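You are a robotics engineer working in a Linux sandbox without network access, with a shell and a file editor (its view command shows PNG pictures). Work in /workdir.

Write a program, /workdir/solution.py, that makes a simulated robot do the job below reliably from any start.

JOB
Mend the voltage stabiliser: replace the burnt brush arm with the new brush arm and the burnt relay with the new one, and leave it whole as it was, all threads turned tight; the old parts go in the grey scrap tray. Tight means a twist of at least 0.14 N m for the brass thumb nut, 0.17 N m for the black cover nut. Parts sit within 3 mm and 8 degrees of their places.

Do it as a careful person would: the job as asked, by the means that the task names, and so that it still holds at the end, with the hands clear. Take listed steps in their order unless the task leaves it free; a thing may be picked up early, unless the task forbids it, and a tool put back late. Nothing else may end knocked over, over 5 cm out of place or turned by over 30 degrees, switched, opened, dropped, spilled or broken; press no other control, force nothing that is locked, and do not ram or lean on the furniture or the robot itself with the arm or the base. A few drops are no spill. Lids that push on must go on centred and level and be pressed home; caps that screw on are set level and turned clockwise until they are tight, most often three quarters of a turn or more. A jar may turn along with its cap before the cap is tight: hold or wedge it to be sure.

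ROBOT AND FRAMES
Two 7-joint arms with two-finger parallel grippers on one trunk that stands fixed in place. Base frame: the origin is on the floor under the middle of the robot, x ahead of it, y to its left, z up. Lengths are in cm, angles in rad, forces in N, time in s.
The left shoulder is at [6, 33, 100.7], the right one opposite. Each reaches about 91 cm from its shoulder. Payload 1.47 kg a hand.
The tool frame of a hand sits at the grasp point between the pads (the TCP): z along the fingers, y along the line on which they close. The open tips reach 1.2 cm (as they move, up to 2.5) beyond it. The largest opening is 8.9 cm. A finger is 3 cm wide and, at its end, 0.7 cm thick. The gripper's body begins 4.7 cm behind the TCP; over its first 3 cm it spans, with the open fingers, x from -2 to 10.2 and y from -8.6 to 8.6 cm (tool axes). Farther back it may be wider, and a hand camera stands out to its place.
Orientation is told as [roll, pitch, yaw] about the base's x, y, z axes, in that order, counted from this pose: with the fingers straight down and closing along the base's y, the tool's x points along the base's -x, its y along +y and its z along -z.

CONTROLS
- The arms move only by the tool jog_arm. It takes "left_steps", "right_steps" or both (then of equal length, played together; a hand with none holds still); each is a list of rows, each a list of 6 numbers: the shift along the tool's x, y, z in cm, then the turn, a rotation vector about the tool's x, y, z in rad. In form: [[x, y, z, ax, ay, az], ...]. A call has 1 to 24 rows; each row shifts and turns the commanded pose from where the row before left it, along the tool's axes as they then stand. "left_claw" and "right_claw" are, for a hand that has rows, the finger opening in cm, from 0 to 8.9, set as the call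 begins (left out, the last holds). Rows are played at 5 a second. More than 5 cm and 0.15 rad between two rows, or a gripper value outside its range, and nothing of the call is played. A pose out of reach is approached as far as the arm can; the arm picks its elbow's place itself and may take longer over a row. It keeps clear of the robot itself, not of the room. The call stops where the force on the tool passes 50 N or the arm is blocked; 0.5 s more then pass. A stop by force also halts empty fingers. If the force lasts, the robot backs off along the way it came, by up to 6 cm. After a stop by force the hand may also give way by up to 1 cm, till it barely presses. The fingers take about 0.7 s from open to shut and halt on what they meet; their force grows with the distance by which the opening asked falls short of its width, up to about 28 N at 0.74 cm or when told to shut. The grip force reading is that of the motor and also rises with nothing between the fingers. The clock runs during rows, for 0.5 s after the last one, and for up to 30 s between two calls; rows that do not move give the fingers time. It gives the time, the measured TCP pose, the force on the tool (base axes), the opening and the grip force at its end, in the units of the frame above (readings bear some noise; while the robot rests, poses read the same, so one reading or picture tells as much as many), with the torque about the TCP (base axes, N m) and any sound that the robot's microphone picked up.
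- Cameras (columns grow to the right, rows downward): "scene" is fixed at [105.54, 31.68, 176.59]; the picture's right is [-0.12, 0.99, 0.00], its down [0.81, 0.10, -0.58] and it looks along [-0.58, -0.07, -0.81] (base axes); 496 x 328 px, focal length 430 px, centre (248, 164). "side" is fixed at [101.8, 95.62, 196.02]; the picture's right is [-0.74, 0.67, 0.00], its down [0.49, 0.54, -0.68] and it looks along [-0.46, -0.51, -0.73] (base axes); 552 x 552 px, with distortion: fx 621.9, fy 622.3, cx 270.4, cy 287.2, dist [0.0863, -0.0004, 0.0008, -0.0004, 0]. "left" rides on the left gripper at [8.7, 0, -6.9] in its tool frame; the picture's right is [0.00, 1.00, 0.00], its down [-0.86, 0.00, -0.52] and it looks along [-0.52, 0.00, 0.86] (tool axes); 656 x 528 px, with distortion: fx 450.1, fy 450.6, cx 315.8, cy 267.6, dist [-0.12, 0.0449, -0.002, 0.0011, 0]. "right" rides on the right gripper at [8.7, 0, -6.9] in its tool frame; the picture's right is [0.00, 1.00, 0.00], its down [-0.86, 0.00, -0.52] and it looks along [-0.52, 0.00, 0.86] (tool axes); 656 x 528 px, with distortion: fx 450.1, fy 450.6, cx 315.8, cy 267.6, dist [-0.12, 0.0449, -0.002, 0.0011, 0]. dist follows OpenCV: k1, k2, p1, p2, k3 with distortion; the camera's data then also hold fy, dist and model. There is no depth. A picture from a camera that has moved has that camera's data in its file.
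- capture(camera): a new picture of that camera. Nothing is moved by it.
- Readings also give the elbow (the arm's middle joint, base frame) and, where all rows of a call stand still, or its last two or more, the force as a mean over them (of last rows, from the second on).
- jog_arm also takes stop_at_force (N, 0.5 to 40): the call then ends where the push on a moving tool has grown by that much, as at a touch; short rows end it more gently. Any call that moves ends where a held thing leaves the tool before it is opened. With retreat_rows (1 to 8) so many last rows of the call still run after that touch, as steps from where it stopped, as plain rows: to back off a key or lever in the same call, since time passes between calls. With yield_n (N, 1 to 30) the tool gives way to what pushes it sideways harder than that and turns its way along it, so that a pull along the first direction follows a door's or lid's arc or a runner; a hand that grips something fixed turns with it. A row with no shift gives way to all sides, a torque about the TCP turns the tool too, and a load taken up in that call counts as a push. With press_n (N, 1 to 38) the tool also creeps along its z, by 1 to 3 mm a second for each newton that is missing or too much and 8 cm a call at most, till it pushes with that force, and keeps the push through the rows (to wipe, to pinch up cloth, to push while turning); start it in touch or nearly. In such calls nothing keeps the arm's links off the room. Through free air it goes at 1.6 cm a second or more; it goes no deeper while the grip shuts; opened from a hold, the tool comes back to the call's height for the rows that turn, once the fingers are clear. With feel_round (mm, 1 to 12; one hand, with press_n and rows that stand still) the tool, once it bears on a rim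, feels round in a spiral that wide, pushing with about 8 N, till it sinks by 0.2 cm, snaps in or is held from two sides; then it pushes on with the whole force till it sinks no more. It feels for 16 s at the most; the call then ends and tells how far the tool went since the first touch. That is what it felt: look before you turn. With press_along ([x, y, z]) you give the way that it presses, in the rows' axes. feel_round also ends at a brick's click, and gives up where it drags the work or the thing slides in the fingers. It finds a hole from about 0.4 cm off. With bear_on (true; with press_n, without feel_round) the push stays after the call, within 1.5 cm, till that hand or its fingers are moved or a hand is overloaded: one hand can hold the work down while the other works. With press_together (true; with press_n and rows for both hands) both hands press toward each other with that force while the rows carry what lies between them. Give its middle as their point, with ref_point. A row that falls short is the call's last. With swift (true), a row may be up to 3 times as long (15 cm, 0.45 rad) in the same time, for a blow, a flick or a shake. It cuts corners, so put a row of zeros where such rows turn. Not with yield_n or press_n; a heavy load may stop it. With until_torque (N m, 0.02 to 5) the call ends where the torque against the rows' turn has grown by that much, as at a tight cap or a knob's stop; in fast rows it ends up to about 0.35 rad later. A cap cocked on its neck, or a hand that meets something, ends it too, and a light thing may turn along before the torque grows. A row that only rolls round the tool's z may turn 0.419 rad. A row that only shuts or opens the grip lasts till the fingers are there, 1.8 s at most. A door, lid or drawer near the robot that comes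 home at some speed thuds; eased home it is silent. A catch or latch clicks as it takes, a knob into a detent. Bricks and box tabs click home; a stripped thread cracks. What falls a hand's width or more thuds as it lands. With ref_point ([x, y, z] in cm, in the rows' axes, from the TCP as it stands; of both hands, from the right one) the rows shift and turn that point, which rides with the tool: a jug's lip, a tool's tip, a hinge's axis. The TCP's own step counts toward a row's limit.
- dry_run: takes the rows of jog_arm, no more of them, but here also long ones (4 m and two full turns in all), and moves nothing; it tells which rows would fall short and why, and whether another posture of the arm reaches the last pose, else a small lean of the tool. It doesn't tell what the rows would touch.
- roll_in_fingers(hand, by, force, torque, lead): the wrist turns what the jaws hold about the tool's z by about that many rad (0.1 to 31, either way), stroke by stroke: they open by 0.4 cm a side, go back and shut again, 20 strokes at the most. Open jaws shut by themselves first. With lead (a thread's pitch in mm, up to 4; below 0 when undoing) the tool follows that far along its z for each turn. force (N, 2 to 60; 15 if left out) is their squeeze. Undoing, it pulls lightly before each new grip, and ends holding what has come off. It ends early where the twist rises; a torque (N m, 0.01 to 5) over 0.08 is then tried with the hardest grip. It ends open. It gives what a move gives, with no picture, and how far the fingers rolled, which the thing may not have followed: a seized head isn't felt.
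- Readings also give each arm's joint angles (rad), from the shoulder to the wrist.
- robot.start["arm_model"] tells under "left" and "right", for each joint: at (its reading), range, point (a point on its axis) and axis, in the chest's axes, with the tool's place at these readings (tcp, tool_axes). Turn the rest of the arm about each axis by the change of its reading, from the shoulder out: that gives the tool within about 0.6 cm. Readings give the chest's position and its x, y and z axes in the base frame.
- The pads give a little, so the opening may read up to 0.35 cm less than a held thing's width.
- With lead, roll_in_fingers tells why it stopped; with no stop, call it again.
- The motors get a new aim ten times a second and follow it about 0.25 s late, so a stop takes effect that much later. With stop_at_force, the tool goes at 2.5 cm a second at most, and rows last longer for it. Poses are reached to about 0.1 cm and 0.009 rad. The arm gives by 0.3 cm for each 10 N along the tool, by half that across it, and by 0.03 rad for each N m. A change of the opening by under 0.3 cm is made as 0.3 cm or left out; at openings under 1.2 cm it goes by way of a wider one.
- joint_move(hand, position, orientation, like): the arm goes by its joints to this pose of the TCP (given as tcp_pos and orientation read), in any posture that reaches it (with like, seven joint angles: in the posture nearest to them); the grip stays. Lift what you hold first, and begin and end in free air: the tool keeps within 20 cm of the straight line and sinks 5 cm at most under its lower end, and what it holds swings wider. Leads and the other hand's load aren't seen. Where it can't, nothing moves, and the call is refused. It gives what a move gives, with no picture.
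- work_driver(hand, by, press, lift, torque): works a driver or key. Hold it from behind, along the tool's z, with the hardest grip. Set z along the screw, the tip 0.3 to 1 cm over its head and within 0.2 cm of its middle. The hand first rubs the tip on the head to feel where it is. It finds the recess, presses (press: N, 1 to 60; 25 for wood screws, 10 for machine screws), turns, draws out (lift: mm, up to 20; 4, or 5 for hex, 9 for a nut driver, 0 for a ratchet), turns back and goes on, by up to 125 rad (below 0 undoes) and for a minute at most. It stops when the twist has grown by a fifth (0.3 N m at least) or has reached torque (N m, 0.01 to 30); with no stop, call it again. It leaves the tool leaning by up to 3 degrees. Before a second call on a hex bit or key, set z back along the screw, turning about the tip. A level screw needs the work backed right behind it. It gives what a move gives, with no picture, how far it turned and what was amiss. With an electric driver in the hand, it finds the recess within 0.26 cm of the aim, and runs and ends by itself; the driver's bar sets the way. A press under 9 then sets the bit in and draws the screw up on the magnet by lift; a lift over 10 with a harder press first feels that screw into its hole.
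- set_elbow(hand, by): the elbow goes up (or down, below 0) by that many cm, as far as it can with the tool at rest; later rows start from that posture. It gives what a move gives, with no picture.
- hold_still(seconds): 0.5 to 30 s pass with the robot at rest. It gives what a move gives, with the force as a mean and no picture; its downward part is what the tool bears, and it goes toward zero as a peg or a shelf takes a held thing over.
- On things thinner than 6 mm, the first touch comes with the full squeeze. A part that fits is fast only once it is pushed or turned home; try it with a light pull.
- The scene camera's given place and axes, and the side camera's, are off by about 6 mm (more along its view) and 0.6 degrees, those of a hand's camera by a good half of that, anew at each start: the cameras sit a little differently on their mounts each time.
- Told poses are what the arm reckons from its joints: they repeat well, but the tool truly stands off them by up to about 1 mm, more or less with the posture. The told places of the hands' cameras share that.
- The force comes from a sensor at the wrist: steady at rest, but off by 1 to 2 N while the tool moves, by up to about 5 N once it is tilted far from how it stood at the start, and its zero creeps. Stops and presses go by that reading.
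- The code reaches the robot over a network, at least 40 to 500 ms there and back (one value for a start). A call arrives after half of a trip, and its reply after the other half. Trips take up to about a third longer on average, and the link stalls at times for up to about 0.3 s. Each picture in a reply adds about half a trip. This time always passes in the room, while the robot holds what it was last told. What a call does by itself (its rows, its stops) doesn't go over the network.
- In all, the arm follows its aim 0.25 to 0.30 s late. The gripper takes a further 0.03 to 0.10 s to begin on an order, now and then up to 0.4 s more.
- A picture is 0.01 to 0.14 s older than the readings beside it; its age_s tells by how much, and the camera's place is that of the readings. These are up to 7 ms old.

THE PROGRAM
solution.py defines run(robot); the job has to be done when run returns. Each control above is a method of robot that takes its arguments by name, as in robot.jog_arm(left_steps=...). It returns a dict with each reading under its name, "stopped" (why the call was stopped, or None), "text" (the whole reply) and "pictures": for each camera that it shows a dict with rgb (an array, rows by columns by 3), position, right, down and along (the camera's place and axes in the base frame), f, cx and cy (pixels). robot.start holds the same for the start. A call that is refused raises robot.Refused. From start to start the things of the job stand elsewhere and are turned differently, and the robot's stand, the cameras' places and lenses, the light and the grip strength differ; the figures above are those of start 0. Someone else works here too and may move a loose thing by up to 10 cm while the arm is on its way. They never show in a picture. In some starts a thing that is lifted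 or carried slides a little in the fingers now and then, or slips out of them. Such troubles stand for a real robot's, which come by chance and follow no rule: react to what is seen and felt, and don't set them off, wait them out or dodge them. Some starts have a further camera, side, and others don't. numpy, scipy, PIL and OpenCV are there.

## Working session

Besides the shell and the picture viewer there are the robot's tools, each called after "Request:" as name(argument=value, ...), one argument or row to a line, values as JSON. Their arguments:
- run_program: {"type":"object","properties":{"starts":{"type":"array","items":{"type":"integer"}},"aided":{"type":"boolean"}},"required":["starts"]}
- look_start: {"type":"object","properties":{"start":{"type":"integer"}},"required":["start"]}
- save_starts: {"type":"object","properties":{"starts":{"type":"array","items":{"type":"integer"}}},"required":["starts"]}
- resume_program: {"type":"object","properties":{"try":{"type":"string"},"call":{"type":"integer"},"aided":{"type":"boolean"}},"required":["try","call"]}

Start 0 reads:
time: 0.0
left_tcp_pos: [23.4, 69.06, 106.75]
left_orientation: [0.0, 0.0, 0.0]
left_contact_force: [0.0, 0.0, 0.0]
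left_wrist_torque: [0.01, -0.01, 0.0]
left_width: 8.89
left_grip_force: 0.1
left_joint angles: [-1.559, -0.29, 0.375, 2.028, 0.106, 1.386, 1.923]
left_elbow: [7.89, 29.28, 130.2]
right_tcp_pos: [39.08, -2.66, 106.44]
right_orientation: [0.0, 0.002, -0.002]
right_contact_force: [0.2, 0.0, 0.0]
right_wrist_torque: [0.0, 0.03, 0.0]
right_width: 8.89
right_grip_force: 0.0
right_joint angles: [1.143, -0.112, -0.379, 1.874, -0.04, 1.37, -2.363]
right_elbow: [8.39, -32.4, 130.39]
chest position: [-0.0, 0.0, 100.7]
chest axes: [[1.0, -0.0002, 0.0], [0.0002, 1.0, 0.0], [0.0, 0.0, 1.0]]
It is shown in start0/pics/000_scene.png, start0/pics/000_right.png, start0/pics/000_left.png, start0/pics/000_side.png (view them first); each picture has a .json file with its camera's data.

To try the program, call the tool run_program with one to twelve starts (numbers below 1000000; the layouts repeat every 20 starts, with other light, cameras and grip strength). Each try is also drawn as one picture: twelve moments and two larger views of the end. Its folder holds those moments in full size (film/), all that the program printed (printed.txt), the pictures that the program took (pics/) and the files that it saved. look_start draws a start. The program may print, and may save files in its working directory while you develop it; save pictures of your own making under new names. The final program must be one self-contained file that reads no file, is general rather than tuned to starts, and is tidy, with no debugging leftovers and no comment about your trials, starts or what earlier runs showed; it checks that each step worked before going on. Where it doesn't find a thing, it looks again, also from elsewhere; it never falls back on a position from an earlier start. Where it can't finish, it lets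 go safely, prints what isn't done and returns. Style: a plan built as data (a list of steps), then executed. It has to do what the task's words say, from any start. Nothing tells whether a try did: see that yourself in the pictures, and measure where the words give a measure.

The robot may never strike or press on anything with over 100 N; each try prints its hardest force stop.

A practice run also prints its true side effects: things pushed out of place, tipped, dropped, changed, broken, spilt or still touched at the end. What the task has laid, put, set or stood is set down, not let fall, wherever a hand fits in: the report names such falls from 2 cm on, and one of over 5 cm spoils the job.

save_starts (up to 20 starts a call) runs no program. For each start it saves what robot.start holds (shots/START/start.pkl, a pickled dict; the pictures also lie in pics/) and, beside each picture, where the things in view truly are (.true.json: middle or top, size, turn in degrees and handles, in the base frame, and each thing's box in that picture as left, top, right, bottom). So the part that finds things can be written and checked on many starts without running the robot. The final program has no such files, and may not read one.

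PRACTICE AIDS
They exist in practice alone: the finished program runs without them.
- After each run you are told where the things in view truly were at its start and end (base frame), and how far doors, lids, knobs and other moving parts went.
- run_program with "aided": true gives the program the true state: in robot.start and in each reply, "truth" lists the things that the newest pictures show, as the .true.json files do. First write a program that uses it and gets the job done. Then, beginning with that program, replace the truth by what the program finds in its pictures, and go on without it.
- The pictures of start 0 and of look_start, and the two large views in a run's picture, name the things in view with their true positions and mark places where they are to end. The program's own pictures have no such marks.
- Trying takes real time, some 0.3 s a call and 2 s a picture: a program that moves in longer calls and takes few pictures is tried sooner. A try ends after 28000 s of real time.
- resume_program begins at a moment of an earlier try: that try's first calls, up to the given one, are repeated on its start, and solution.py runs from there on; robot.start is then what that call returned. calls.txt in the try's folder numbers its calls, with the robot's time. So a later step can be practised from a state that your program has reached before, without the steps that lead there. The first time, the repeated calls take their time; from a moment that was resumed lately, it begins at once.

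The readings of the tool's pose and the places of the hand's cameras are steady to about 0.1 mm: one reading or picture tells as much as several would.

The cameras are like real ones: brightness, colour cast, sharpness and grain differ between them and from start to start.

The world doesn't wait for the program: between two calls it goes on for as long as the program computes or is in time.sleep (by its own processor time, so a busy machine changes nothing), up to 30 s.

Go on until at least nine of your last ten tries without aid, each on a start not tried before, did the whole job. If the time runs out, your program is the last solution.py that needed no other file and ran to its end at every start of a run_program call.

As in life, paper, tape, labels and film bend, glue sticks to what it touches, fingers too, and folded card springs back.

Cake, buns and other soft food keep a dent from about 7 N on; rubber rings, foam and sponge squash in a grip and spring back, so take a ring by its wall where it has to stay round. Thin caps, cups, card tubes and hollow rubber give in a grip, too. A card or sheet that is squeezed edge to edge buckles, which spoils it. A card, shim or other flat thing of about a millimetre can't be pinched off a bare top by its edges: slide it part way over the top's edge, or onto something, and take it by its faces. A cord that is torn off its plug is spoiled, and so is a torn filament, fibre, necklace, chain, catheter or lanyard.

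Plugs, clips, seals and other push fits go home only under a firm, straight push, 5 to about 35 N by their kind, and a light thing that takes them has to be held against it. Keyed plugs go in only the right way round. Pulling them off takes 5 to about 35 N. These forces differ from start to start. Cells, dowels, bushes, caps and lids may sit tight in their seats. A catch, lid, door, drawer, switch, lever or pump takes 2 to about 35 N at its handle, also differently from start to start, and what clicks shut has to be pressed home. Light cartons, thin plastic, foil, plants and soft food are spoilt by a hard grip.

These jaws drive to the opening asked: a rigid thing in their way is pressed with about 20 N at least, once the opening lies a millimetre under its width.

```bash
cd /workdir; ls -laR . | head -50; cat start0/pics/*.json | head -150; nproc; free -g; python3 -V; pip list 2>/dev/null
```

```text
.:
total 16
drwxr-xr-x  4 agent agent 4096 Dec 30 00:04 .
drwxr-xr-x 22 root  root  4096 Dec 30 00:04 ..
drwxr-xr-x  2 agent agent 4096 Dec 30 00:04 pics
drwxr-xr-x  3 agent agent 4096 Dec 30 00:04 start0

./pics:
total 8
drwxr-xr-x 2 agent agent 4096 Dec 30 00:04 .
drwxr-xr-x 4 agent agent 4096 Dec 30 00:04 ..

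./start0:
total 12
drwxr-xr-x 3 agent agent 4096 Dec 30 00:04 .
drwxr-xr-x 4 agent agent 4096 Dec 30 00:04 ..
drwxr-xr-x 2 agent agent 4096 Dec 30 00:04 pics

./start0/pics:
total 1600
drwxr-xr-x 2 agent agent   4096 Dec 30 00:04 .
drwxr-xr-x 3 agent agent   4096 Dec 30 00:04 ..
-rw-r--r-- 1 agent agent    266 Jan  1  1970 000_left.json
-rw-r--r-- 1 agent agent 395534 Jan  1  1970 000_left.png
-rw-r--r-- 1 agent agent    271 Jan  1  1970 000_right.json
-rw-r--r-- 1 agent agent 481517 Jan  1  1970 000_right.png
-rw-r--r-- 1 agent agent    196 Jan  1  1970 000_scene.json
-rw-r--r-- 1 agent agent 289130 Jan  1  1970 000_scene.png
-rw-r--r-- 1 agent agent    274 Jan  1  1970 000_side.json
-rw-r--r-- 1 agent agent 440667 Jan  1  1970 000_side.png
{"position": [14.77, 68.94, 113.65], "right": [0.0017, 1.0, -0.0015], "down": [0.856, -0.0007, 0.517], "along": [0.517, -0.0022, -0.856], "f": 450.1, "cx": 315.8, "cy": 267.6, "fy": 450.6, "dist": [-0.12, 0.0449, -0.002, 0.0011, 0], "model": "radial", "age_s": 0.04}{"position": [30.49, -2.62, 113.37], "right": [0.0028, 1.0, -0.0011], "down": [0.8562, -0.0019, 0.5167], "along": [0.5167, -0.0024, -0.8562], "f": 450.1, "cx": 315.8, "cy": 267.6, "fy": 450.6, "dist": [-0.12, 0.0449, -0.002, 0.0011, 0], "model": "radial", "age_s": 0.028}{"position": [105.54, 31.68, 176.59], "right": [-0.1227, 0.9924, 0.0], "down": [0.8069, 0.0998, -0.5822], "along": [-0.5778, -0.0715, -0.813], "f": 429.5, "cx": 248.0, "cy": 164.0, "age_s": 0.035}{"position": [101.8, 95.62, 196.02], "right": [-0.7403, 0.6723, 0.0], "down": [0.4913, 0.541, -0.6826], "along": [-0.4589, -0.5053, -0.7308], "f": 621.9, "cx": 270.4, "cy": 287.2, "fy": 622.3, "dist": [0.0863, -0.0004, 0.0008, -0.0004, 0], "model": "radial", "age_s": 0.042}2
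               total        used        free      shared  buff/cache   available
Mem:               3           0           3           0           0           3
Swap:              0           0           0
Python 3.13.15
```

View /workdir/start0/pics/000_scene.png

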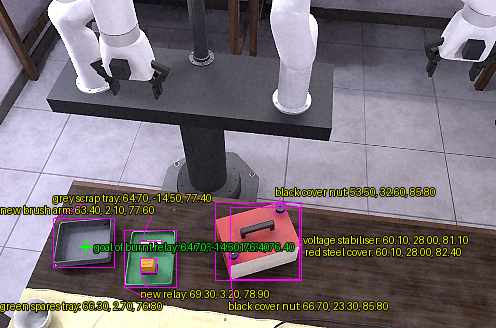

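View /workdir/start0/pics/000_right.png

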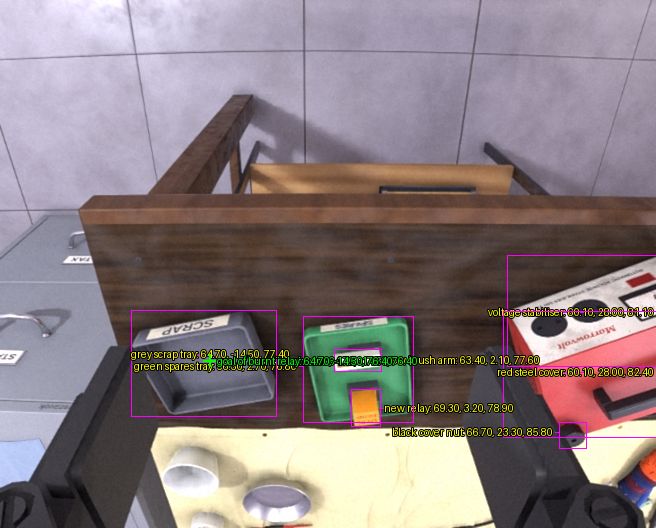

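View /workdir/start0/pics/000_left.png

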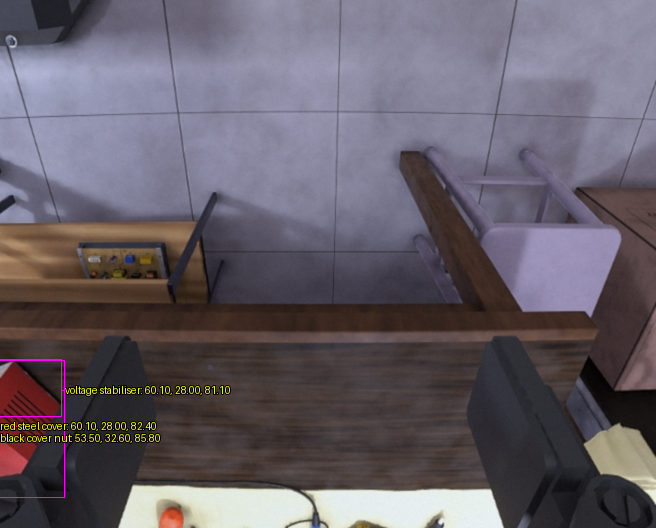

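View /workdir/start0/pics/000_side.png

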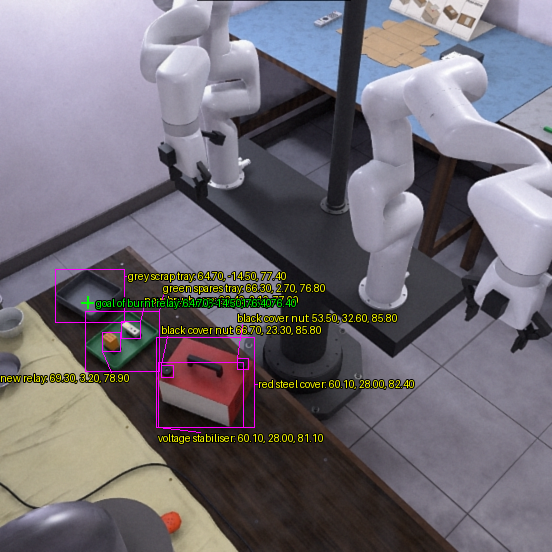

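Request:
save_starts(
  starts=[0,1,2,3,4,5,6,7,8,9,10,11,12,13,14,15,16,17,18,19],
)

```text
shots/0: start.pkl, pics/000_scene.true.json, pics/000_right.true.json, pics/000_left.true.json, pics/000_side.true.json
shots/1: start.pkl, pics/000_scene.true.json, pics/000_right.true.json, pics/000_left.true.json, pics/000_side.true.json
shots/2: start.pkl, pics/000_scene.true.json, pics/000_right.true.json, pics/000_left.true.json, pics/000_side.true.json
shots/3: start.pkl, pics/000_scene.true.json, pics/000_right.true.json, pics/000_left.true.json, pics/000_side.true.json
shots/4: start.pkl, pics/000_scene.true.json, pics/000_right.true.json, pics/000_left.true.json, pics/000_side.true.json
shots/5: start.pkl, pics/000_scene.true.json, pics/000_right.true.json, pics/000_left.true.json, pics/000_side.true.json
shots/6: start.pkl, pics/000_scene.true.json, pics/000_right.true.json, pics/000_left.true.json, pics/000_side.true.json
shots/7: start.pkl, pics/000_scene.true.json, pics/000_right.true.json, pics/000_left.true.json, pics/000_side.true.json
shots/8: start.pkl, pics/000_scene.true.json, pics/000_right.true.json, pics/000_left.true.json, pics/000_side.true.json
shots/9: start.pkl, pics/000_scene.true.json, pics/000_right.true.json, pics/000_left.true.json, pics/000_side.true.json
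shots/10: start.pkl, pics/000_scene.true.json, pics/000_right.true.json, pics/000_left.true.json, pics/000_side.true.json
shots/11: start.pkl, pics/000_scene.true.json, pics/000_right.true.json, pics/000_left.true.json, pics/000_side.true.json
shots/12: start.pkl, pics/000_scene.true.json, pics/000_right.true.json, pics/000_left.true.json, pics/000_side.true.json
shots/13: start.pkl, pics/000_scene.true.json, pics/000_right.true.json, pics/000_left.true.json, pics/000_side.true.json
shots/14: start.pkl, pics/000_scene.true.json, pics/000_right.true.json, pics/000_left.true.json, pics/000_side.true.json
shots/15: start.pkl, pics/000_scene.true.json, pics/000_right.true.json, pics/000_left.true.json, pics/000_side.true.json
shots/16: start.pkl, pics/000_scene.true.json, pics/000_right.true.json, pics/000_left.true.json, pics/000_side.true.json
shots/17: start.pkl, pics/000_scene.true.json, pics/000_right.true.json, pics/000_left.true.json, pics/000_side.true.json
shots/18: start.pkl, pics/000_scene.true.json, pics/000_right.true.json, pics/000_left.true.json, pics/000_side.true.json
shots/19: start.pkl, pics/000_scene.true.json, pics/000_right.true.json, pics/000_left.true.json, pics/000_side.true.json
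```

```bash
cd /workdir; ls shots/0/pics shots/1/pics; cat shots/0/pics/000_scene.true.json; echo; python3 -c "
import pickle
s=pickle.load(open('shots/0/start.pkl','rb'))
for k,v in s.items():
    if k=='pictures':
        for c,p in v.items(): print(c,{a:(b if a!='rgb' else b.shape) for a,b in p.items()})
    else: print(k,repr(v))
"; python3 -c "
import numpy,scipy,PIL,cv2;print(numpy.__version__,scipy.__version__,PIL.__version__,cv2.__version__)"; python3 -c "import matplotlib" ; which gcc g++ cc
```

```text
shots/0/pics:
000_left.json
000_left.png
000_left.true.json
000_right.json
000_right.png
000_right.true.json
000_scene.json
000_scene.png
000_scene.true.json
000_side.json
000_side.png
000_side.true.json

shots/1/pics:
000_left.json
000_left.png
000_left.true.json
000_right.json
000_right.png
000_right.true.json
000_scene.json
000_scene.png
000_scene.true.json
000_side.json
000_side.png
000_side.true.json
{"time_s": 0.0, "things": [{"name": "voltage stabiliser", "centre": [60.1, 28.0, 81.1], "size": [16.4, 12.0, 10.2], "yaw": -65.0, "tilt": 0, "foot_top_z": [76.0, 86.2], "box": [230, 207, 299, 279]}, {"name": "new brush arm", "centre": [63.4, 2.1, 77.6], "size": [4.9, 1.6, 1.6], "yaw": -81.0, "tilt": 0, "foot_top_z": [76.8, 78.4], "box": [140, 241, 162, 249]}, {"name": "red steel cover", "centre": [60.1, 28.0, 82.4], "size": [17.1, 12.2, 11.2], "yaw": -65.0, "tilt": 0, "foot_top_z": [76.8, 88.0], "box": [215, 202, 301, 280]}, {"name": "new relay", "centre": [69.3, 3.2, 78.9], "size": [2.8, 2.1, 4.1], "yaw": -81.0, "tilt": 0, "foot_top_z": [76.9, 81.0], "box": [140, 258, 156, 272]}, {"name": "black cover nut", "centre": [66.7, 23.3, 85.8], "size": [2.4, 2.3, 1.6], "yaw": -65.0, "tilt": 0, "foot_top_z": [85.0, 86.6], "box": [228, 248, 239, 260]}, {"name": "black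 cover nut", "centre": [53.5, 32.6, 85.8], "size": [2.4, 2.3, 1.6], "yaw": -65.0, "tilt": 0, "foot_top_z": [85.0, 86.6], "box": [275, 203, 285, 214]}, {"name": "scrap", "top": [64.7, -14.5, 76.4], "size": [12.4, 10.4], "yaw": -77.0}, {"name": "green spares tray", "centre": [66.3, 2.7, 76.8], "size": [11.0, 14.0, 1.6], "yaw": -81.0, "tilt": 0, "foot_top_z": [76.0, 77.6], "box": [124, 230, 176, 287]}, {"name": "grey scrap tray", "centre": [64.7, -14.5, 77.4], "size": [13.0, 11.0, 2.8], "yaw": -77.0, "tilt": 0, "foot_top_z": [76.0, 78.8], "box": [53, 218, 114, 267]}]}
stopped None
text 'time: 0.0\nleft_tcp_pos: [23.4, 69.06, 106.75]\nleft_orientation: [0.0, 0.0, 0.0]\nleft_contact_force: [0.0, 0.0, 0.0]\nleft_wrist_torque: [0.01, -0.01, 0.0]\nleft_width: 8.89\nleft_grip_force: 0.1\nleft_joint angles: [-1.559, -0.29, 0.375, 2.028, 0.106, 1.386, 1.923]\nleft_elbow: [7.89, 29.28, 130.2]\nright_tcp_pos: [39.08, -2.66, 106.44]\nright_orientation: [0.0, 0.002, -0.002]\nright_contact_force: [0.2, 0.0, 0.0]\nright_wrist_torque: [0.0, 0.03, 0.0]\nright_width: 8.89\nright_grip_force: 0.0\nright_joint angles: [1.143, -0.112, -0.379, 1.874, -0.04, 1.37, -2.363]\nright_elbow: [8.39, -32.4, 130.39]\nchest position: [-0.0, 0.0, 100.7]\nchest axes: [[1.0, -0.0002, 0.0], [0.0002, 1.0, 0.0], [0.0, 0.0, 1.0]]'
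time 0.0
left_tcp_pos [23.4, 69.06, 106.75]
left_orientation [0.0, 0.0, 0.0]
left_contact_force [0.0, 0.0, 0.0]
left_wrist_torque [0.01, -0.01, 0.0]
left_width 8.89
left_grip_force 0.1
left_joint angles [-1.559, -0.29, 0.375, 2.028, 0.106, 1.386, 1.923]
left_elbow [7.89, 29.28, 130.2]
right_tcp_pos [39.08, -2.66, 106.44]
right_orientation [0.0, 0.002, -0.002]
right_contact_force [0.2, 0.0, 0.0]
right_wrist_torque [0.0, 0.03, 0.0]
right_width 8.89
right_grip_force 0.0
right_joint angles [1.143, -0.112, -0.379, 1.874, -0.04, 1.37, -2.363]
right_elbow [8.39, -32.4, 130.39]
chest position [-0.0, 0.0, 100.7]
chest axes [[1.0, -0.0002, 0.0], [0.0002, 1.0, 0.0], [0.0, 0.0, 1.0]]
scene {'position': array([105.54,  31.68, 176.59]), 'right': array([-0.1227,  0.9924,  0.    ]), 'down': array([ 0.8069,  0.0998, -0.5822]), 'along': array([-0.5778, -0.0715, -0.813 ]), 'f': 429.5, 'cx': 248.0, 'cy': 164.0, 'age_s': 0.035, 'rgb': (328, 496, 3)}
right {'position': array([ 30.49,  -2.62, 113.37]), 'right': array([ 0.0028,  1.    , -0.0011]), 'down': array([ 0.8562, -0.0019,  0.5167]), 'along': array([ 0.5167, -0.0024, -0.8562]), 'f': 450.1, 'cx': 315.8, 'cy': 267.6, 'fy': 450.6, 'dist': array([-0.12  ,  0.0449, -0.002 ,  0.0011,  0.    ]), 'model': 'radial', 'age_s': 0.028, 'rgb': (528, 656, 3)}
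left {'position': array([ 14.77,  68.94, 113.65]), 'right': array([ 0.0017,  1.    , -0.0015]), 'down': array([ 8.56e-01, -7.00e-04,  5.17e-01]), 'along': array([ 0.517 , -0.0022, -0.856 ]), 'f': 450.1, 'cx': 315.8, 'cy': 267.6, 'fy': 450.6, 'dist': array([-0.12  ,  0.0449, -0.002 ,  0.0011,  0.    ]), 'model': 'radial', 'age_s': 0.04, 'rgb': (528, 656, 3)}
side {'position': array([101.8 ,  95.62, 196.02]), 'right': array([-0.7403,  0.6723,  0.    ]), 'down': array([ 0.4913,  0.541 , -0.6826]), 'along': array([-0.4589, -0.5053, -0.7308]), 'f': 621.9, 'cx': 270.4, 'cy': 287.2, 'fy': 622.3, 'dist': array([ 0.0863, -0.0004,  0.0008, -0.0004,  0.    ]), 'model': 'radial', 'age_s': 0.042, 'rgb': (552, 552, 3)}
arm_model {'left': {'at': [-1.55893, -0.29007, 0.37507, 2.02825, 0.10594, 1.38509, 1.92353], 'range': [[-3.05433, 3.05433], [-2.02458, 2.05949], [-3.05433, 3.05433], [-0.05236, 3.15905], [-3.05433, 3.05433], [-1.65806, 3.10669], [-3.05433, 3.05433]], 'point': [[6.0, 33.0, 0.0], [6.0, 33.0, 0.0], [5.9, 24.62, 28.08], [7.88, 29.28, 29.47], [20.77, 61.92, 30.73], [20.77, 61.92, 30.73], [23.39, 69.05, 21.03]], 'axis': [[0.0, 0.0, -1.0], [-0.9999, 0.0118, 0.0], [0.0034, 0.286, -0.9582], [-0.9263, 0.362, 0.1048], [-0.3395, -0.9223, 0.1845], [-0.9384, 0.3456, 0.0008], [0.0007, -0.0004, 1.0]], 'slides': [False, False, False, False, False, False, False], 'tcp': [23.38, 69.06, 6.05], 'tool_axes': [[-1.0, 0.0001, 0.0007], [0.0001, 1.0, 0.0004], [-0.0007, 0.0004, -1.0]]}, 'right': {'at': [1.14406, -0.11135, -0.37804, 1.87536, -0.04049, 1.37043, -2.36387], 'range': [[-3.05433, 3.05433], [-2.02458, 2.05949], [-3.05433, 3.05433], [-0.05236, 3.15905], [-3.05433, 3.05433], [-1.65806, 3.10669], [-3.05433, 3.05433]], 'point': [[6.0, -33.0, 0.0], [6.0, -33.0, 0.0], [4.65, -35.96, 29.12], [8.42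, -32.35, 29.66], [33.7, -7.98, 30.42], [33.7, -7.98, 30.42], [39.11, -2.65, 20.71]], 'axis': [[0.0, 0.0, 1.0], [-0.9103, 0.414, 0.0], [-0.046, -0.1012, 0.9938], [-0.6942, 0.7186, 0.041], [0.6991, 0.6867, -0.1994], [-0.7006, 0.7136, 0.0013], [-0.0012, 0.0007, -1.0]], 'slides': [False, False, False, False, False, False, False], 'tcp': [39.09, -2.64, 5.73], 'tool_axes': [[-1.0, 0.0014, 0.0012], [0.0014, 1.0, 0.0007], [-0.0012, 0.0007, -1.0]]}}
2.3.5 1.16.1 12.3.0 4.12.0Traceback (most recent call last):
  File "<string>", line 1, in <module>
    import matplotlib
ModuleNotFoundError: No module named 'matplotlib'
which: no gcc in (/usr/local/sbin:/usr/local/bin:/usr/sbin:/usr/bin:/sbin:/bin)
which: no g++ in (/usr/local/sbin:/usr/local/bin:/usr/sbin:/usr/bin:/sbin:/bin)
which: no cc in (/usr/local/sbin:/usr/local/bin:/usr/sbin:/usr/bin:/sbin:/bin)
```

```bash
cd /workdir; python3 -c "
import json,glob,pickle
for s in range(20):
    st=pickle.load(open(f'shots/{s}/start.pkl','rb'))
    print('--',s,st['left_tcp_pos'],st['right_tcp_pos'],st['chest position'],list(st['pictures']),[round(float(x),1) for x in st['pictures']['scene']['position']], st['pictures']['scene']['rgb'].shape, st['pictures']['left']['rgb'].shape,st['pictures']['left']['f'])
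    seen={}
    for f in glob.glob(f'shots/{s}/pics/*.true.json'):
        for t in json.load(open(f))['things']:
            seen[(t['name'],tuple(t.get('centre',t.get('top'))))]=t
    for k,t in sorted(seen.items()):
        if k[0]!='scrap': print('   ',k,t['size'],t['yaw'],t.get('foot_top_z'))
"
python3 -c "
from PIL import Image
W=Image.new('RGB',(4*500,5*340))
for s in range(20):
    im=Image.open(f'/workdir/shots/{s}/pics/000_scene.png'); im.thumbnail((500,340)); W.paste(im,((s%4)*500,(s//4)*340))
W.save('/workdir/pics/all_scene.png')
"
```

```text
-- 0 [23.4, 69.06, 106.75] [39.08, -2.66, 106.44] [-0.0, 0.0, 100.7] ['scene', 'right', 'left', 'side'] [105.5, 31.7, 176.6] (328, 496, 3) (528, 656, 3) 450.1
    ('black cover nut', (53.5, 32.6, 85.8)) [2.4, 2.3, 1.6] -65.0 [85.0, 86.6]
    ('black cover nut', (66.7, 23.3, 85.8)) [2.4, 2.3, 1.6] -65.0 [85.0, 86.6]
    ('green spares tray', (66.3, 2.7, 76.8)) [11.0, 14.0, 1.6] -81.0 [76.0, 77.6]
    ('grey scrap tray', (64.7, -14.5, 77.4)) [13.0, 11.0, 2.8] -77.0 [76.0, 78.8]
    ('new brush arm', (63.4, 2.1, 77.6)) [4.9, 1.6, 1.6] -81.0 [76.8, 78.4]
    ('new relay', (69.3, 3.2, 78.9)) [2.8, 2.1, 4.1] -81.0 [76.9, 81.0]
    ('red steel cover', (60.1, 28.0, 82.4)) [17.1, 12.2, 11.2] -65.0 [76.8, 88.0]
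    ('voltage stabiliser', (60.1, 28.0, 81.1)) [16.4, 12.0, 10.2] -65.0 [76.0, 86.2]
-- 1 [35.03, 46.48, 113.49] [46.32, 0.44, 104.62] [0.01, 0.0, 100.7] ['scene', 'right', 'left', 'side'] [69.6, 83.8, 151.2] (328, 496, 3) (528, 656, 3) 450.1
    ('black cover nut', (60.2, 31.2, 85.8)) [2.4, 2.3, 1.6] -134.0 [85.0, 86.6]
    ('black cover nut', (64.2, 46.8, 85.8)) [2.4, 2.3, 1.6] -134.0 [85.0, 86.6]
    ('green spares tray', (62.8, 5.5, 76.8)) [11.0, 14.0, 1.6] -90.0 [76.0, 77.6]
    ('grey scrap tray', (68.7, -13.1, 77.4)) [13.0, 11.0, 2.8] -114.0 [76.0, 78.8]
    ('new brush arm', (59.8, 5.3, 77.6)) [4.9, 1.6, 1.6] -90.0 [76.8, 78.4]
    ('new relay', (65.8, 5.5, 78.9)) [2.8, 2.1, 4.1] -90.0 [76.9, 81.0]
    ('red steel cover', (62.2, 39.0, 82.4)) [17.1, 12.2, 11.2] -134.0 [76.8, 88.0]
    ('voltage stabiliser', (62.2, 39.0, 81.1)) [16.4, 12.0, 10.2] -134.0 [76.0, 86.2]
-- 2 [48.82, 32.73, 104.62] [43.71, -15.34, 106.45] [0.01, -0.01, 100.7] ['scene', 'right', 'left', 'side'] [99.3, 21.2, 159.7] (328, 496, 3) (528, 656, 3) 450.1
    ('black cover nut', (43.8, 8.7, 85.8)) [2.4, 2.3, 1.6] -20.0 [85.0, 86.6]
    ('black cover nut', (59.7, 11.5, 85.8)) [2.4, 2.3, 1.6] -20.0 [85.0, 86.6]
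    ('green spares tray', (53.1, -11.0, 76.8)) [11.0, 14.0, 1.6] -83.0 [76.0, 77.6]
    ('grey scrap tray', (56.7, -27.1, 77.4)) [13.0, 11.0, 2.8] -97.0 [76.0, 78.8]
    ('large screwdriver', (86.0, 28.5, 77.1)) [29.5, 3.7, 3.7] -15.0 [74.0, 80.2]
    ('new brush arm', (50.2, -11.5, 77.6)) [4.9, 1.6, 1.6] -83.0 [76.8, 78.4]
    ('new relay', (56.1, -10.7, 78.9)) [2.8, 2.1, 4.1] -83.0 [76.9, 81.0]
    ('red steel cover', (51.7, 10.1, 82.4)) [17.1, 12.2, 11.2] -20.0 [76.8, 88.0]Traceback (most recent call last):
  File "<string>", line 11, in <module>
    if k[0]!='scrap': print('   ',k,t['size'],t['yaw'],t.get('foot_top_z'))
                                    ~^^^^^^^^
KeyError: 'size'
```

View /workdir/pics/all_scene.png

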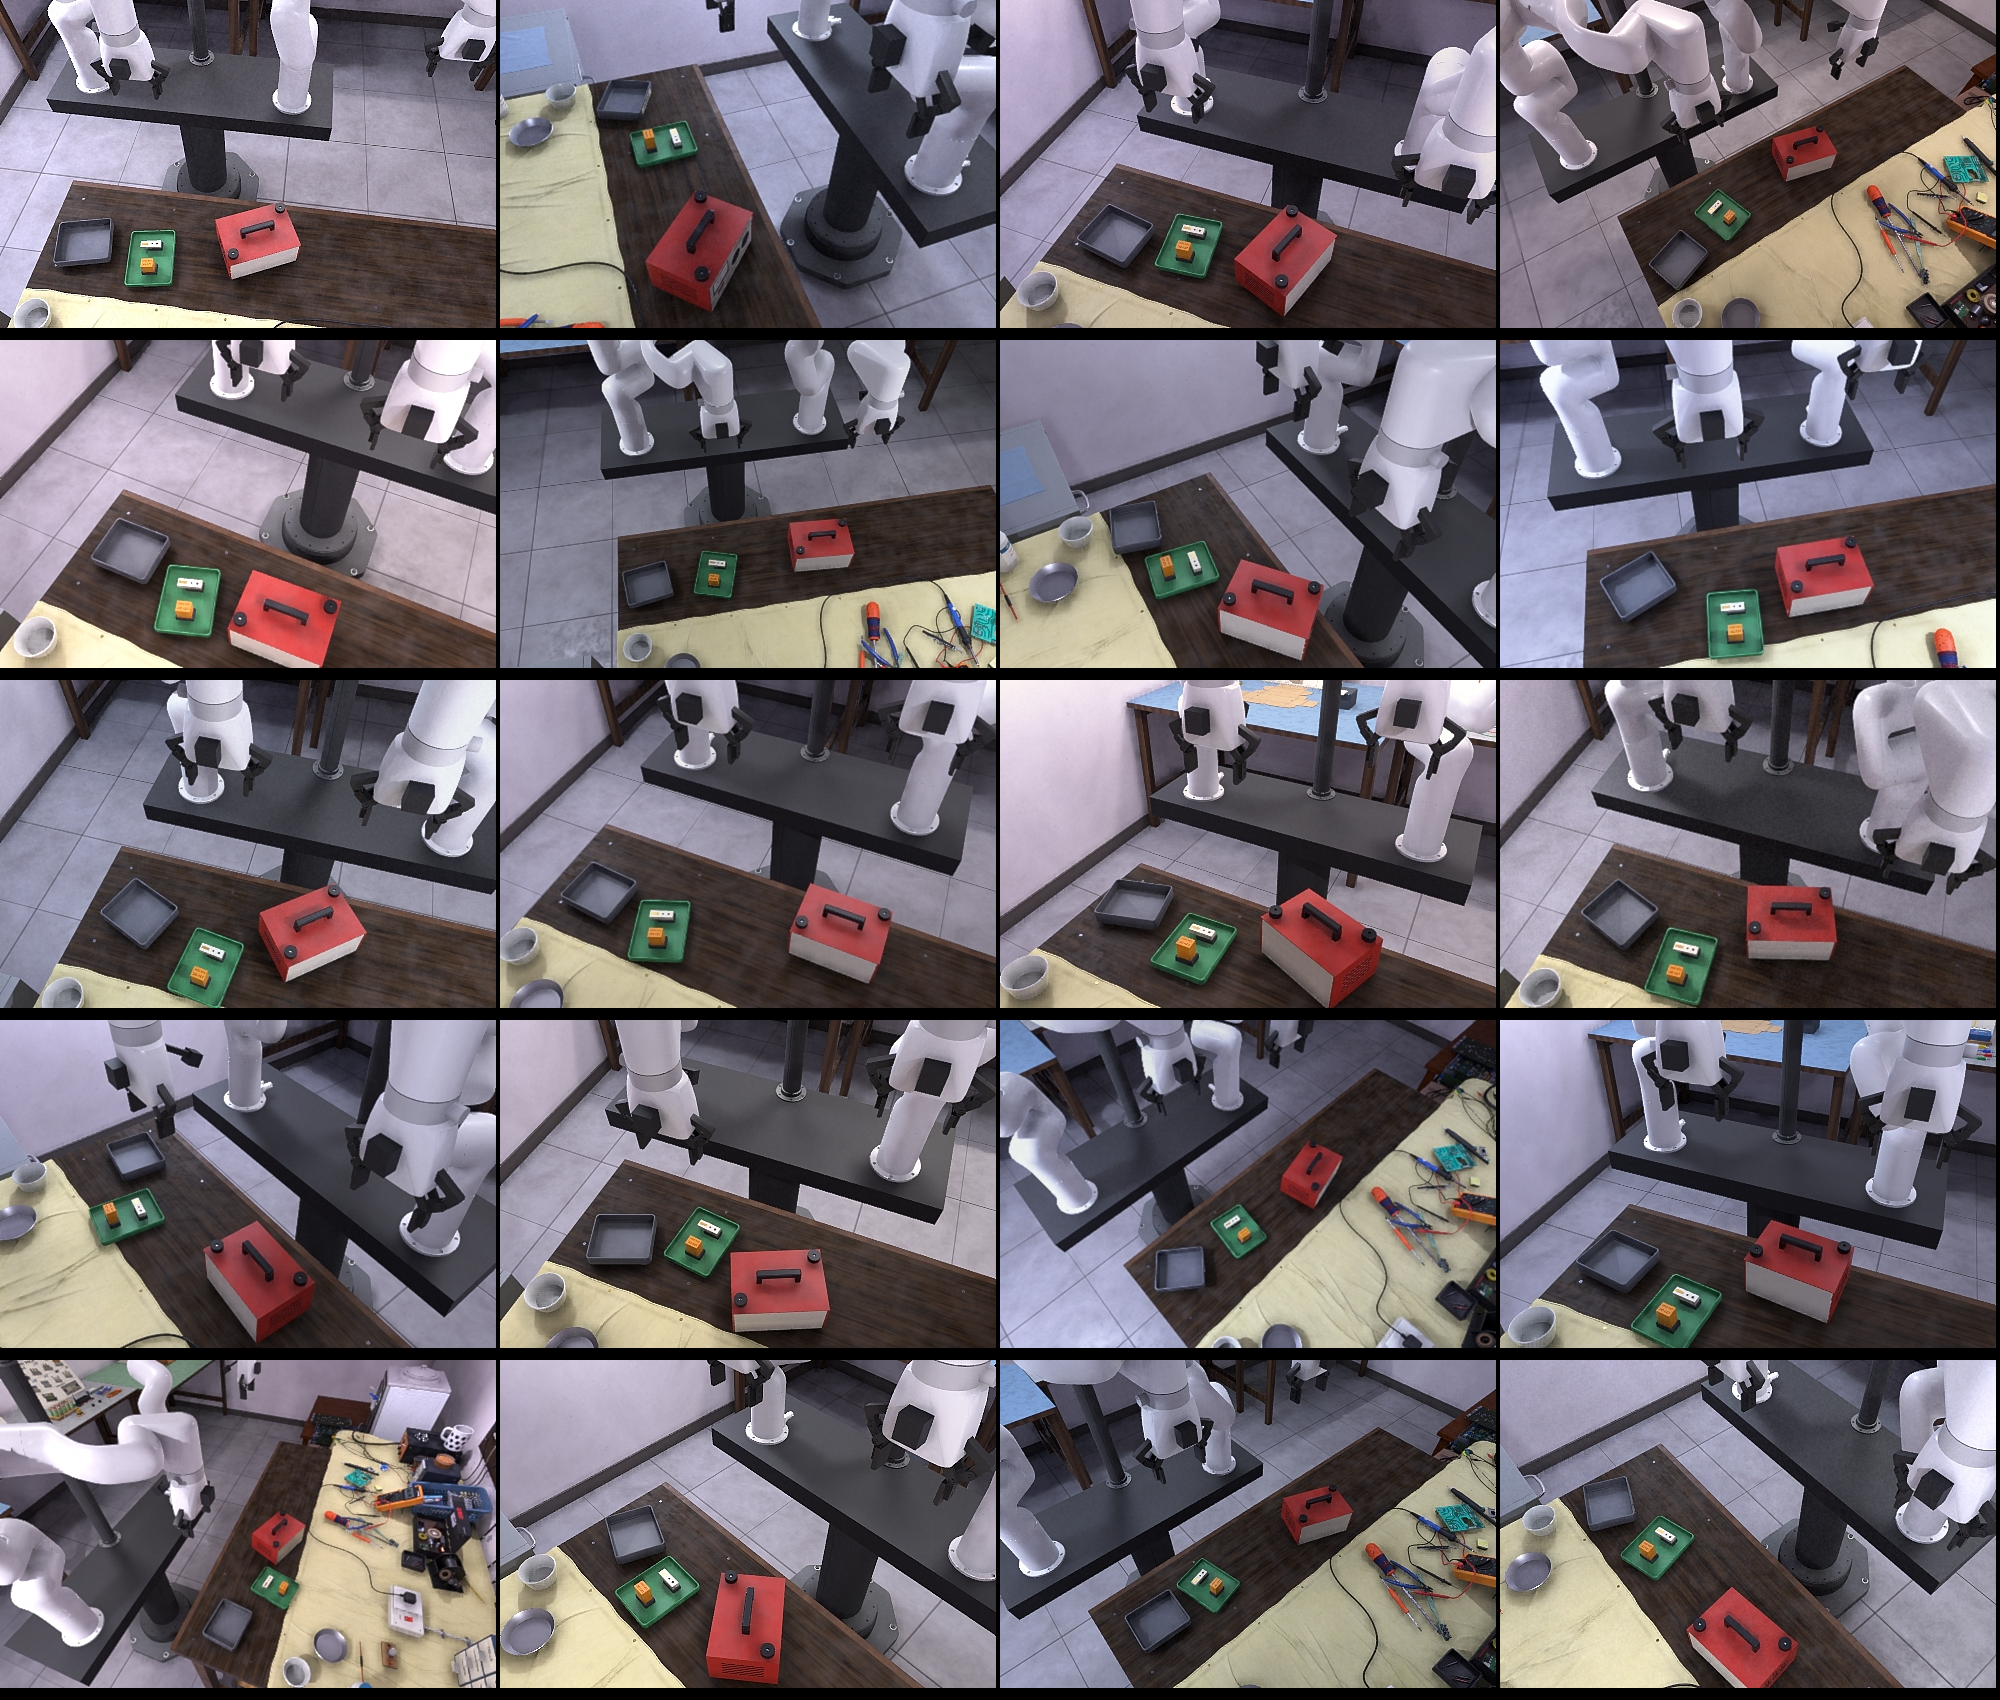

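```bash
cd /workdir; python3 -c "
import json,glob,pickle
names=set()
for s in range(20):
    st=pickle.load(open(f'shots/{s}/start.pkl','rb'))
    seen={}
    for f in glob.glob(f'shots/{s}/pics/*.true.json'):
        for t in json.load(open(f))['things']:
            seen[t['name']]=t
            names.add(t['name'])
    f=lambda n:(seen[n]['centre'][:2],seen[n]['yaw'])
    print(s,st['left_tcp_pos'],st['right_tcp_pos'],len(st['pictures']),'S',f('voltage stabiliser'),'G',f('green spares tray'),'X',f('grey scrap tray'),seen['grey scrap tray']['foot_top_z'][0], st['left_orientation'],st['right_orientation'], st['pictures']['left']['f'])
print(names)
"
python3 -c "
import json,glob
for f in glob.glob('/workdir/shots/2/pics/*.true.json'):
    for t in json.load(open(f))['things']:
        if 'size' not in t: print(f,t)
"
```

```text
0 [23.4, 69.06, 106.75] [39.08, -2.66, 106.44] 4 S ([60.1, 28.0], -65.0) G ([66.3, 2.7], -81.0) X ([64.7, -14.5], -77.0) 76.0 [0.0, 0.0, 0.0] [0.0, 0.002, -0.002] 450.1
1 [35.03, 46.48, 113.49] [46.32, 0.44, 104.62] 4 S ([62.2, 39.0], -134.0) G ([62.8, 5.5], -90.0) X ([68.7, -13.1], -114.0) 76.0 [0.0, 0.0, 0.0] [-0.002, 0.0, 0.0] 450.1
2 [48.82, 32.73, 104.62] [43.71, -15.34, 106.45] 4 S ([51.7, 10.1], -20.0) G ([53.1, -11.0], -83.0) X ([56.7, -27.1], -97.0) 76.0 [0.0, 0.0, 0.0] [0.003, 0.0, -0.002] 450.1
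3 [45.63, 47.4, 104.53] [46.34, -0.79, 109.72] 4 S ([51.3, 30.6], -104.0) G ([54.1, -2.1], -72.0) X ([59.5, -19.5], -70.0) 76.0 [-0.002, 0.002, -0.002] [0.0, 0.002, -0.005] 450.1
4 [43.19, 16.62, 107.59] [37.69, -10.84, 106.75] 4 S ([68.2, 7.5], -88.0) G ([70.1, -12.0], -72.0) X ([65.5, -28.4], -89.0) 76.0 [0.0, 0.0, 0.0] [0.0, 0.0, -0.002] 450.1
/workdir/shots/2/pics/000_side.true.json {'name': 'soldering iron cord', 'centre': [77.1, 23.5, 76.7], 'corners': [[100.7, -1.0, 81.5], [72.6, 54.4, 76.9], [65.8, 48.8, 76.2], [96.4, -0.8, 79.7]], 'top_z': 81.5, 'box': [-9, 479, -2, 485]}
/workdir/shots/2/pics/000_scene.true.json {'name': 'soldering iron cord', 'centre': [77.1, 23.5, 76.7], 'corners': [[100.7, -1.0, 81.5], [72.6, 54.4, 76.9], [65.8, 48.8, 76.2], [96.4, -0.8, 79.7]], 'top_z': 81.5}
/workdir/shots/2/pics/000_right.true.json {'name': 'soldering iron cord', 'centre': [77.1, 23.5, 76.7], 'corners': [[100.7, -1.0, 81.5], [72.6, 54.4, 76.9], [65.8, 48.8, 76.2], [96.4, -0.8, 79.7]], 'top_z': 81.5, 'box': [415, 331, 664, 542]}
/workdir/shots/2/pics/000_left.true.json {'name': 'soldering iron cord', 'centre': [77.1, 23.5, 76.7], 'corners': [[100.7, -1.0, 81.5], [72.6, 54.4, 76.9], [65.8, 48.8, 76.2], [96.4, -0.8, 79.7]], 'top_z': 81.5, 'box': [135, 297, 527, 467]}Traceback (most recent call last):
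  File "<string>", line 12, in <module>
    print(s,st['left_tcp_pos'],st['right_tcp_pos'],len(st['pictures']),'S',f('voltage stabiliser'),'G',f('green spares tray'),'X',f('grey scrap tray'),seen['grey scrap tray']['foot_top_z'][0], st['left_orientation'],st['right_orientation'], st['pictures']['left']['f'])
                                                                                                                                  ~^^^^^^^^^^^^^^^^^^^
  File "<string>", line 11, in <lambda>
    f=lambda n:(seen[n]['centre'][:2],seen[n]['yaw'])
                ~~~~^^^
KeyError: 'grey scrap tray'
```

```bash
cd /workdir; python3 -c "
import json,glob,pickle
names=set()
for s in range(20):
    st=pickle.load(open(f'shots/{s}/start.pkl','rb'))
    seen={}
    for f in glob.glob(f'shots/{s}/pics/*.true.json'):
        for t in json.load(open(f))['things']:
            seen[t['name']]=t
            names.add(t['name'])
    f=lambda n:(seen[n].get('centre',seen[n].get('top'))[:2],seen[n]['yaw']) if n in seen else None
    print(s,st['left_tcp_pos'],st['right_tcp_pos'],len(st['pictures']),'S',f('voltage stabiliser'),'G',f('green spares tray'),'X',f('scrap'),seen['voltage stabiliser']['foot_top_z'][0], st['pictures']['left']['f'], st['pictures']['left']['rgb'].shape)
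print(names)
"

```

```text
0 [23.4, 69.06, 106.75] [39.08, -2.66, 106.44] 4 S ([60.1, 28.0], -65.0) G ([66.3, 2.7], -81.0) X ([64.7, -14.5], -77.0) 76.0 450.1 (528, 656, 3)
1 [35.03, 46.48, 113.49] [46.32, 0.44, 104.62] 4 S ([62.2, 39.0], -134.0) G ([62.8, 5.5], -90.0) X ([68.7, -13.1], -114.0) 76.0 450.1 (528, 656, 3)
2 [48.82, 32.73, 104.62] [43.71, -15.34, 106.45] 4 S ([51.7, 10.1], -20.0) G ([53.1, -11.0], -83.0) X ([56.7, -27.1], -97.0) 76.0 450.1 (528, 656, 3)
3 [45.63, 47.4, 104.53] [46.34, -0.79, 109.72] 4 S ([51.3, 30.6], -104.0) G ([54.1, -2.1], -72.0) X ([59.5, -19.5], -70.0) 76.0 450.1 (528, 656, 3)
4 [43.19, 16.62, 107.59] [37.69, -10.84, 106.75] 4 S ([68.2, 7.5], -88.0) G ([70.1, -12.0], -72.0) X ([65.5, -28.4], -89.0) 76.0 450.1 (528, 656, 3)
5 [44.9, 36.81, 105.52] [38.94, -4.26, 104.73] 4 S ([62.5, 21.3], -94.0) G ([65.1, -10.7], -106.0) X ([65.3, -30.9], -81.0) 76.0 450.1 (528, 656, 3)
6 [40.66, 22.17, 108.02] [38.58, -6.77, 113.23] 4 S ([51.7, 12.0], -51.0) G ([62.0, -8.2], -98.0) X ([66.5, -24.5], -105.0) 76.0 450.1 (528, 656, 3)
7 [37.24, 27.55, 113.81] [46.11, -4.57, 111.25] 4 S ([56.5, 15.9], -91.0) G ([61.5, -4.1], -96.0) X ([49.1, -23.1], -65.0) 76.0 450.1 (528, 656, 3)
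8 [37.28, 12.23, 110.68] [35.31, -17.11, 109.69] 4 S ([44.4, 3.6], -51.0) G ([55.5, -15.1], -96.0) X ([48.0, -32.7], -111.0) 76.0 450.1 (528, 656, 3)
9 [36.25, 28.76, 114.59] [45.94, -5.43, 113.18] 4 S ([51.7, 24.4], -90.0) G ([63.7, -10.4], -69.0) X ([60.9, -27.6], -94.0) 76.0 450.1 (528, 656, 3)
10 [36.69, 28.2, 108.5] [50.19, -0.58, 106.84] 4 S ([56.3, 23.2], -112.0) G ([63.7, 2.0], -87.0) X ([59.9, -15.3], -74.0) 76.0 450.1 (528, 656, 3)
11 [39.69, 36.11, 105.28] [32.02, -2.58, 114.34] 4 S ([41.2, 17.3], -72.0) G ([55.3, -0.8], -85.0) X ([49.1, -18.0], -109.0) 76.0 450.1 (528, 656, 3)
12 [36.43, 36.96, 107.98] [50.06, -2.91, 104.81] 4 S ([46.2, 22.1], -93.0) G ([56.7, -10.3], -99.0) X ([45.6, -26.5], -99.0) 76.0 450.1 (528, 656, 3)
13 [34.53, 30.8, 114.5] [45.98, -5.42, 104.28] 4 S ([52.9, 17.6], -66.0) G ([46.4, -1.4], -96.0) X ([52.5, -17.2], -68.0) 76.0 450.1 (528, 656, 3)
14 [36.03, 29.02, 112.8] [31.86, -3.35, 114.91] 4 S ([55.0, 25.0], -78.0) G ([51.9, -4.3], -97.0) X ([49.3, -24.0], -128.0) 76.0 450.1 (528, 656, 3)
15 [41.09, 34.08, 107.58] [46.29, 0.34, 111.31] 4 S ([46.1, 20.1], -95.0) G ([60.8, 1.8], -95.0) X ([54.4, -15.4], -97.0) 76.0 450.1 (528, 656, 3)
16 [26.44, 67.46, 113.76] [38.73, -5.95, 109.67] 4 S ([56.5, 20.0], -113.0) G ([61.1, 0.5], -103.0) X ([50.6, -17.4], -97.0) 76.0 450.1 (528, 656, 3)
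17 [39.15, 24.68, 114.61] [37.51, -11.31, 111.6] 4 S ([57.4, 12.0], -141.0) G ([63.4, -8.6], -92.0) X ([58.1, -24.3], -112.0) 76.0 450.1 (528, 656, 3)
18 [35.39, 42.6, 113.02] [39.17, 0.46, 113.72] 4 S ([49.9, 37.2], -110.0) G ([46.3, -1.5], -76.0) X ([46.5, -17.3], -92.0) 76.0 450.1 (528, 656, 3)
19 [35.34, 43.11, 111.86] [39.09, 1.03, 111.36] 4 S ([61.5, 31.2], -82.0) G ([61.0, -0.8], -73.0) X ([63.5, -18.9], -112.0) 76.0 450.1 (528, 656, 3)
{'steel parts dish', 'voltage stabiliser', 'new relay', 'soldering iron cord', 'large screwdriver', 'iron temperature wheel', 'new brush arm', 'black cover nut', 'white solvent dish', 'grey scrap tray', 'green spares tray', 'scrap', 'red steel cover'}
```

```bash
mkdir -p /workdir/dev && cd /workdir/dev && cat > base.py <<'EOF'
import numpy as np, pickle, cv2
from scipy.spatial.transform import Rotation as Rot
R0=np.diag([-1.,1,-1])
def rpy2R(o): return Rot.from_euler('xyz',o).as_matrix()@R0
def down(yaw,pitch=0.): return Rot.from_euler('z',yaw).as_matrix()@Rot.from_euler('y',pitch).as_matrix()@R0
class Dev:
    def __init__(s,robot):
        s.r=robot; s.last=robot.start; s.n=0; s.shots=[]; s.truth={}
        s.note(robot.start)
    def note(s,rep):
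        if 'left_tcp_pos' in rep: s.last=rep
        t=rep.get('truth')
        if t:
            if isinstance(t,dict): t=t.get('things',t)
            s.rawtruth=t
        return rep
    def pose(s,h):
        return np.array(s.last[h+'_tcp_pos'],float),rpy2R(s.last[h+'_orientation'])
    def show(s,h,tag=''):
        l=s.last
        print(tag,'t',l['time'],h,l[h+'_tcp_pos'],l[h+'_orientation'],'F',l[h+'_contact_force'],'T',l[h+'_wrist_torque'],'w',l[h+'_width'],'g',l[h+'_grip_force'],'J',l[h+'_joint angles'],'stop',l['stopped'])
    def rows(s,h,p,R,step=4.5,rstep=0.14):
        p0,Ra=s.pose(h)
        if R is None: R=Ra
        rv=Rot.from_matrix(Ra.T@R).as_rotvec()
        n=int(max(1,np.ceil(np.linalg.norm(p-p0)/step),np.ceil(np.linalg.norm(rv)/rstep)))
        out=[];Rc=Ra
        for i in range(n):
            out.append([*map(float,Rc.T@(p-p0)/n),*map(float,rv/n)])
            Rc=Rc@Rot.from_rotvec(rv/n).as_matrix()
        return out
    def jog(s,h,rows,claw=None,**kw):
        if claw is not None: kw[h+'_claw']=float(claw)
        return s.note(s.r.jog_arm(**{h+'_steps':rows},**kw))
    def move(s,h,p,R=None,claw=None,step=4.5,**kw):
        rows=s.rows(h,np.array(p,float),R,step)
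        for i in range(0,len(rows),24):
            rep=s.jog(h,rows[i:i+24],claw,**kw)
            if rep['stopped']: print('STOPPED',rep['stopped']);break
        return rep
    def claw(s,h,w,n=1): return s.jog(h,[[0]*6]*n,w)
    def cap(s,cam,tag=''):
        rep=s.note(s.r.capture(camera=cam))
        pic=rep['pictures'][cam]
        d=dict(pic=pic,tag=tag,cam=cam,truth=rep.get('truth'),state={k:v for k,v in s.last.items() if k not in('pictures','text','truth','arm_model')})
        s.shots.append(d)
        return pic
    def dump(s,name='shots.pkl'): pickle.dump(s.shots,open(name,'wb'))
    def look(s,h,target,yaw,dist,pitch=0.,tag=''):
        R=down(yaw,pitch)
        c=np.array(target)-R@np.array([-0.517,0,0.856])*dist
        s.move(h,c-R@np.array([8.7,0,-6.9]),R)
        s.show(h,tag)
        return s.cap(h,tag)
def find(tr,name):
    return [t for t in tr if t['name']==name]
EOF
cat > e1.py <<'EOF'
def run(robot):
    d=Dev(robot)
    print(type(robot.start['truth']), robot.start['truth'])
    print([m for m in dir(robot) if not m.startswith('_')])
    S=np.array([60.1,28,85.]); y=np.radians(-65+90)
    d.move('left',[45,35,108])
    print(d.last['text']); print(d.last.keys(), d.last['pictures'].keys())
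    d.look('left',S,y,28,0.,'S')
    r=robot.capture(camera='left'); print(r['text'],r.keys())
    d.look('left',S,y,26,0.5,'S')
    d.look('left',S,y-np.pi/2,26,0.,'S')
    d.look('left',S,y+np.pi/2*0.9,26,0.,'S')
    d.look('left',S-[0,0,3],y,26,-0.4,'S')
    G=np.array([66.3,2.7,78]); y=np.radians(9)
    d.look('right',G,y,24,0,'G')
    d.look('right',G,y,17,0,'G')
    d.look('right',G,y+1.2,17,0,'G')
    d.look('right',G,y+0.6,17,-0.4,'G')
    d.look('right',G+[-3,0,0],y,15,-0.4,'G')
    d.look('right',[64.7,-14.5,77],y,24,0,'X')
    d.dump()
EOF
cat base.py e1.py > ../solution.py
```

```text
(no output)
```

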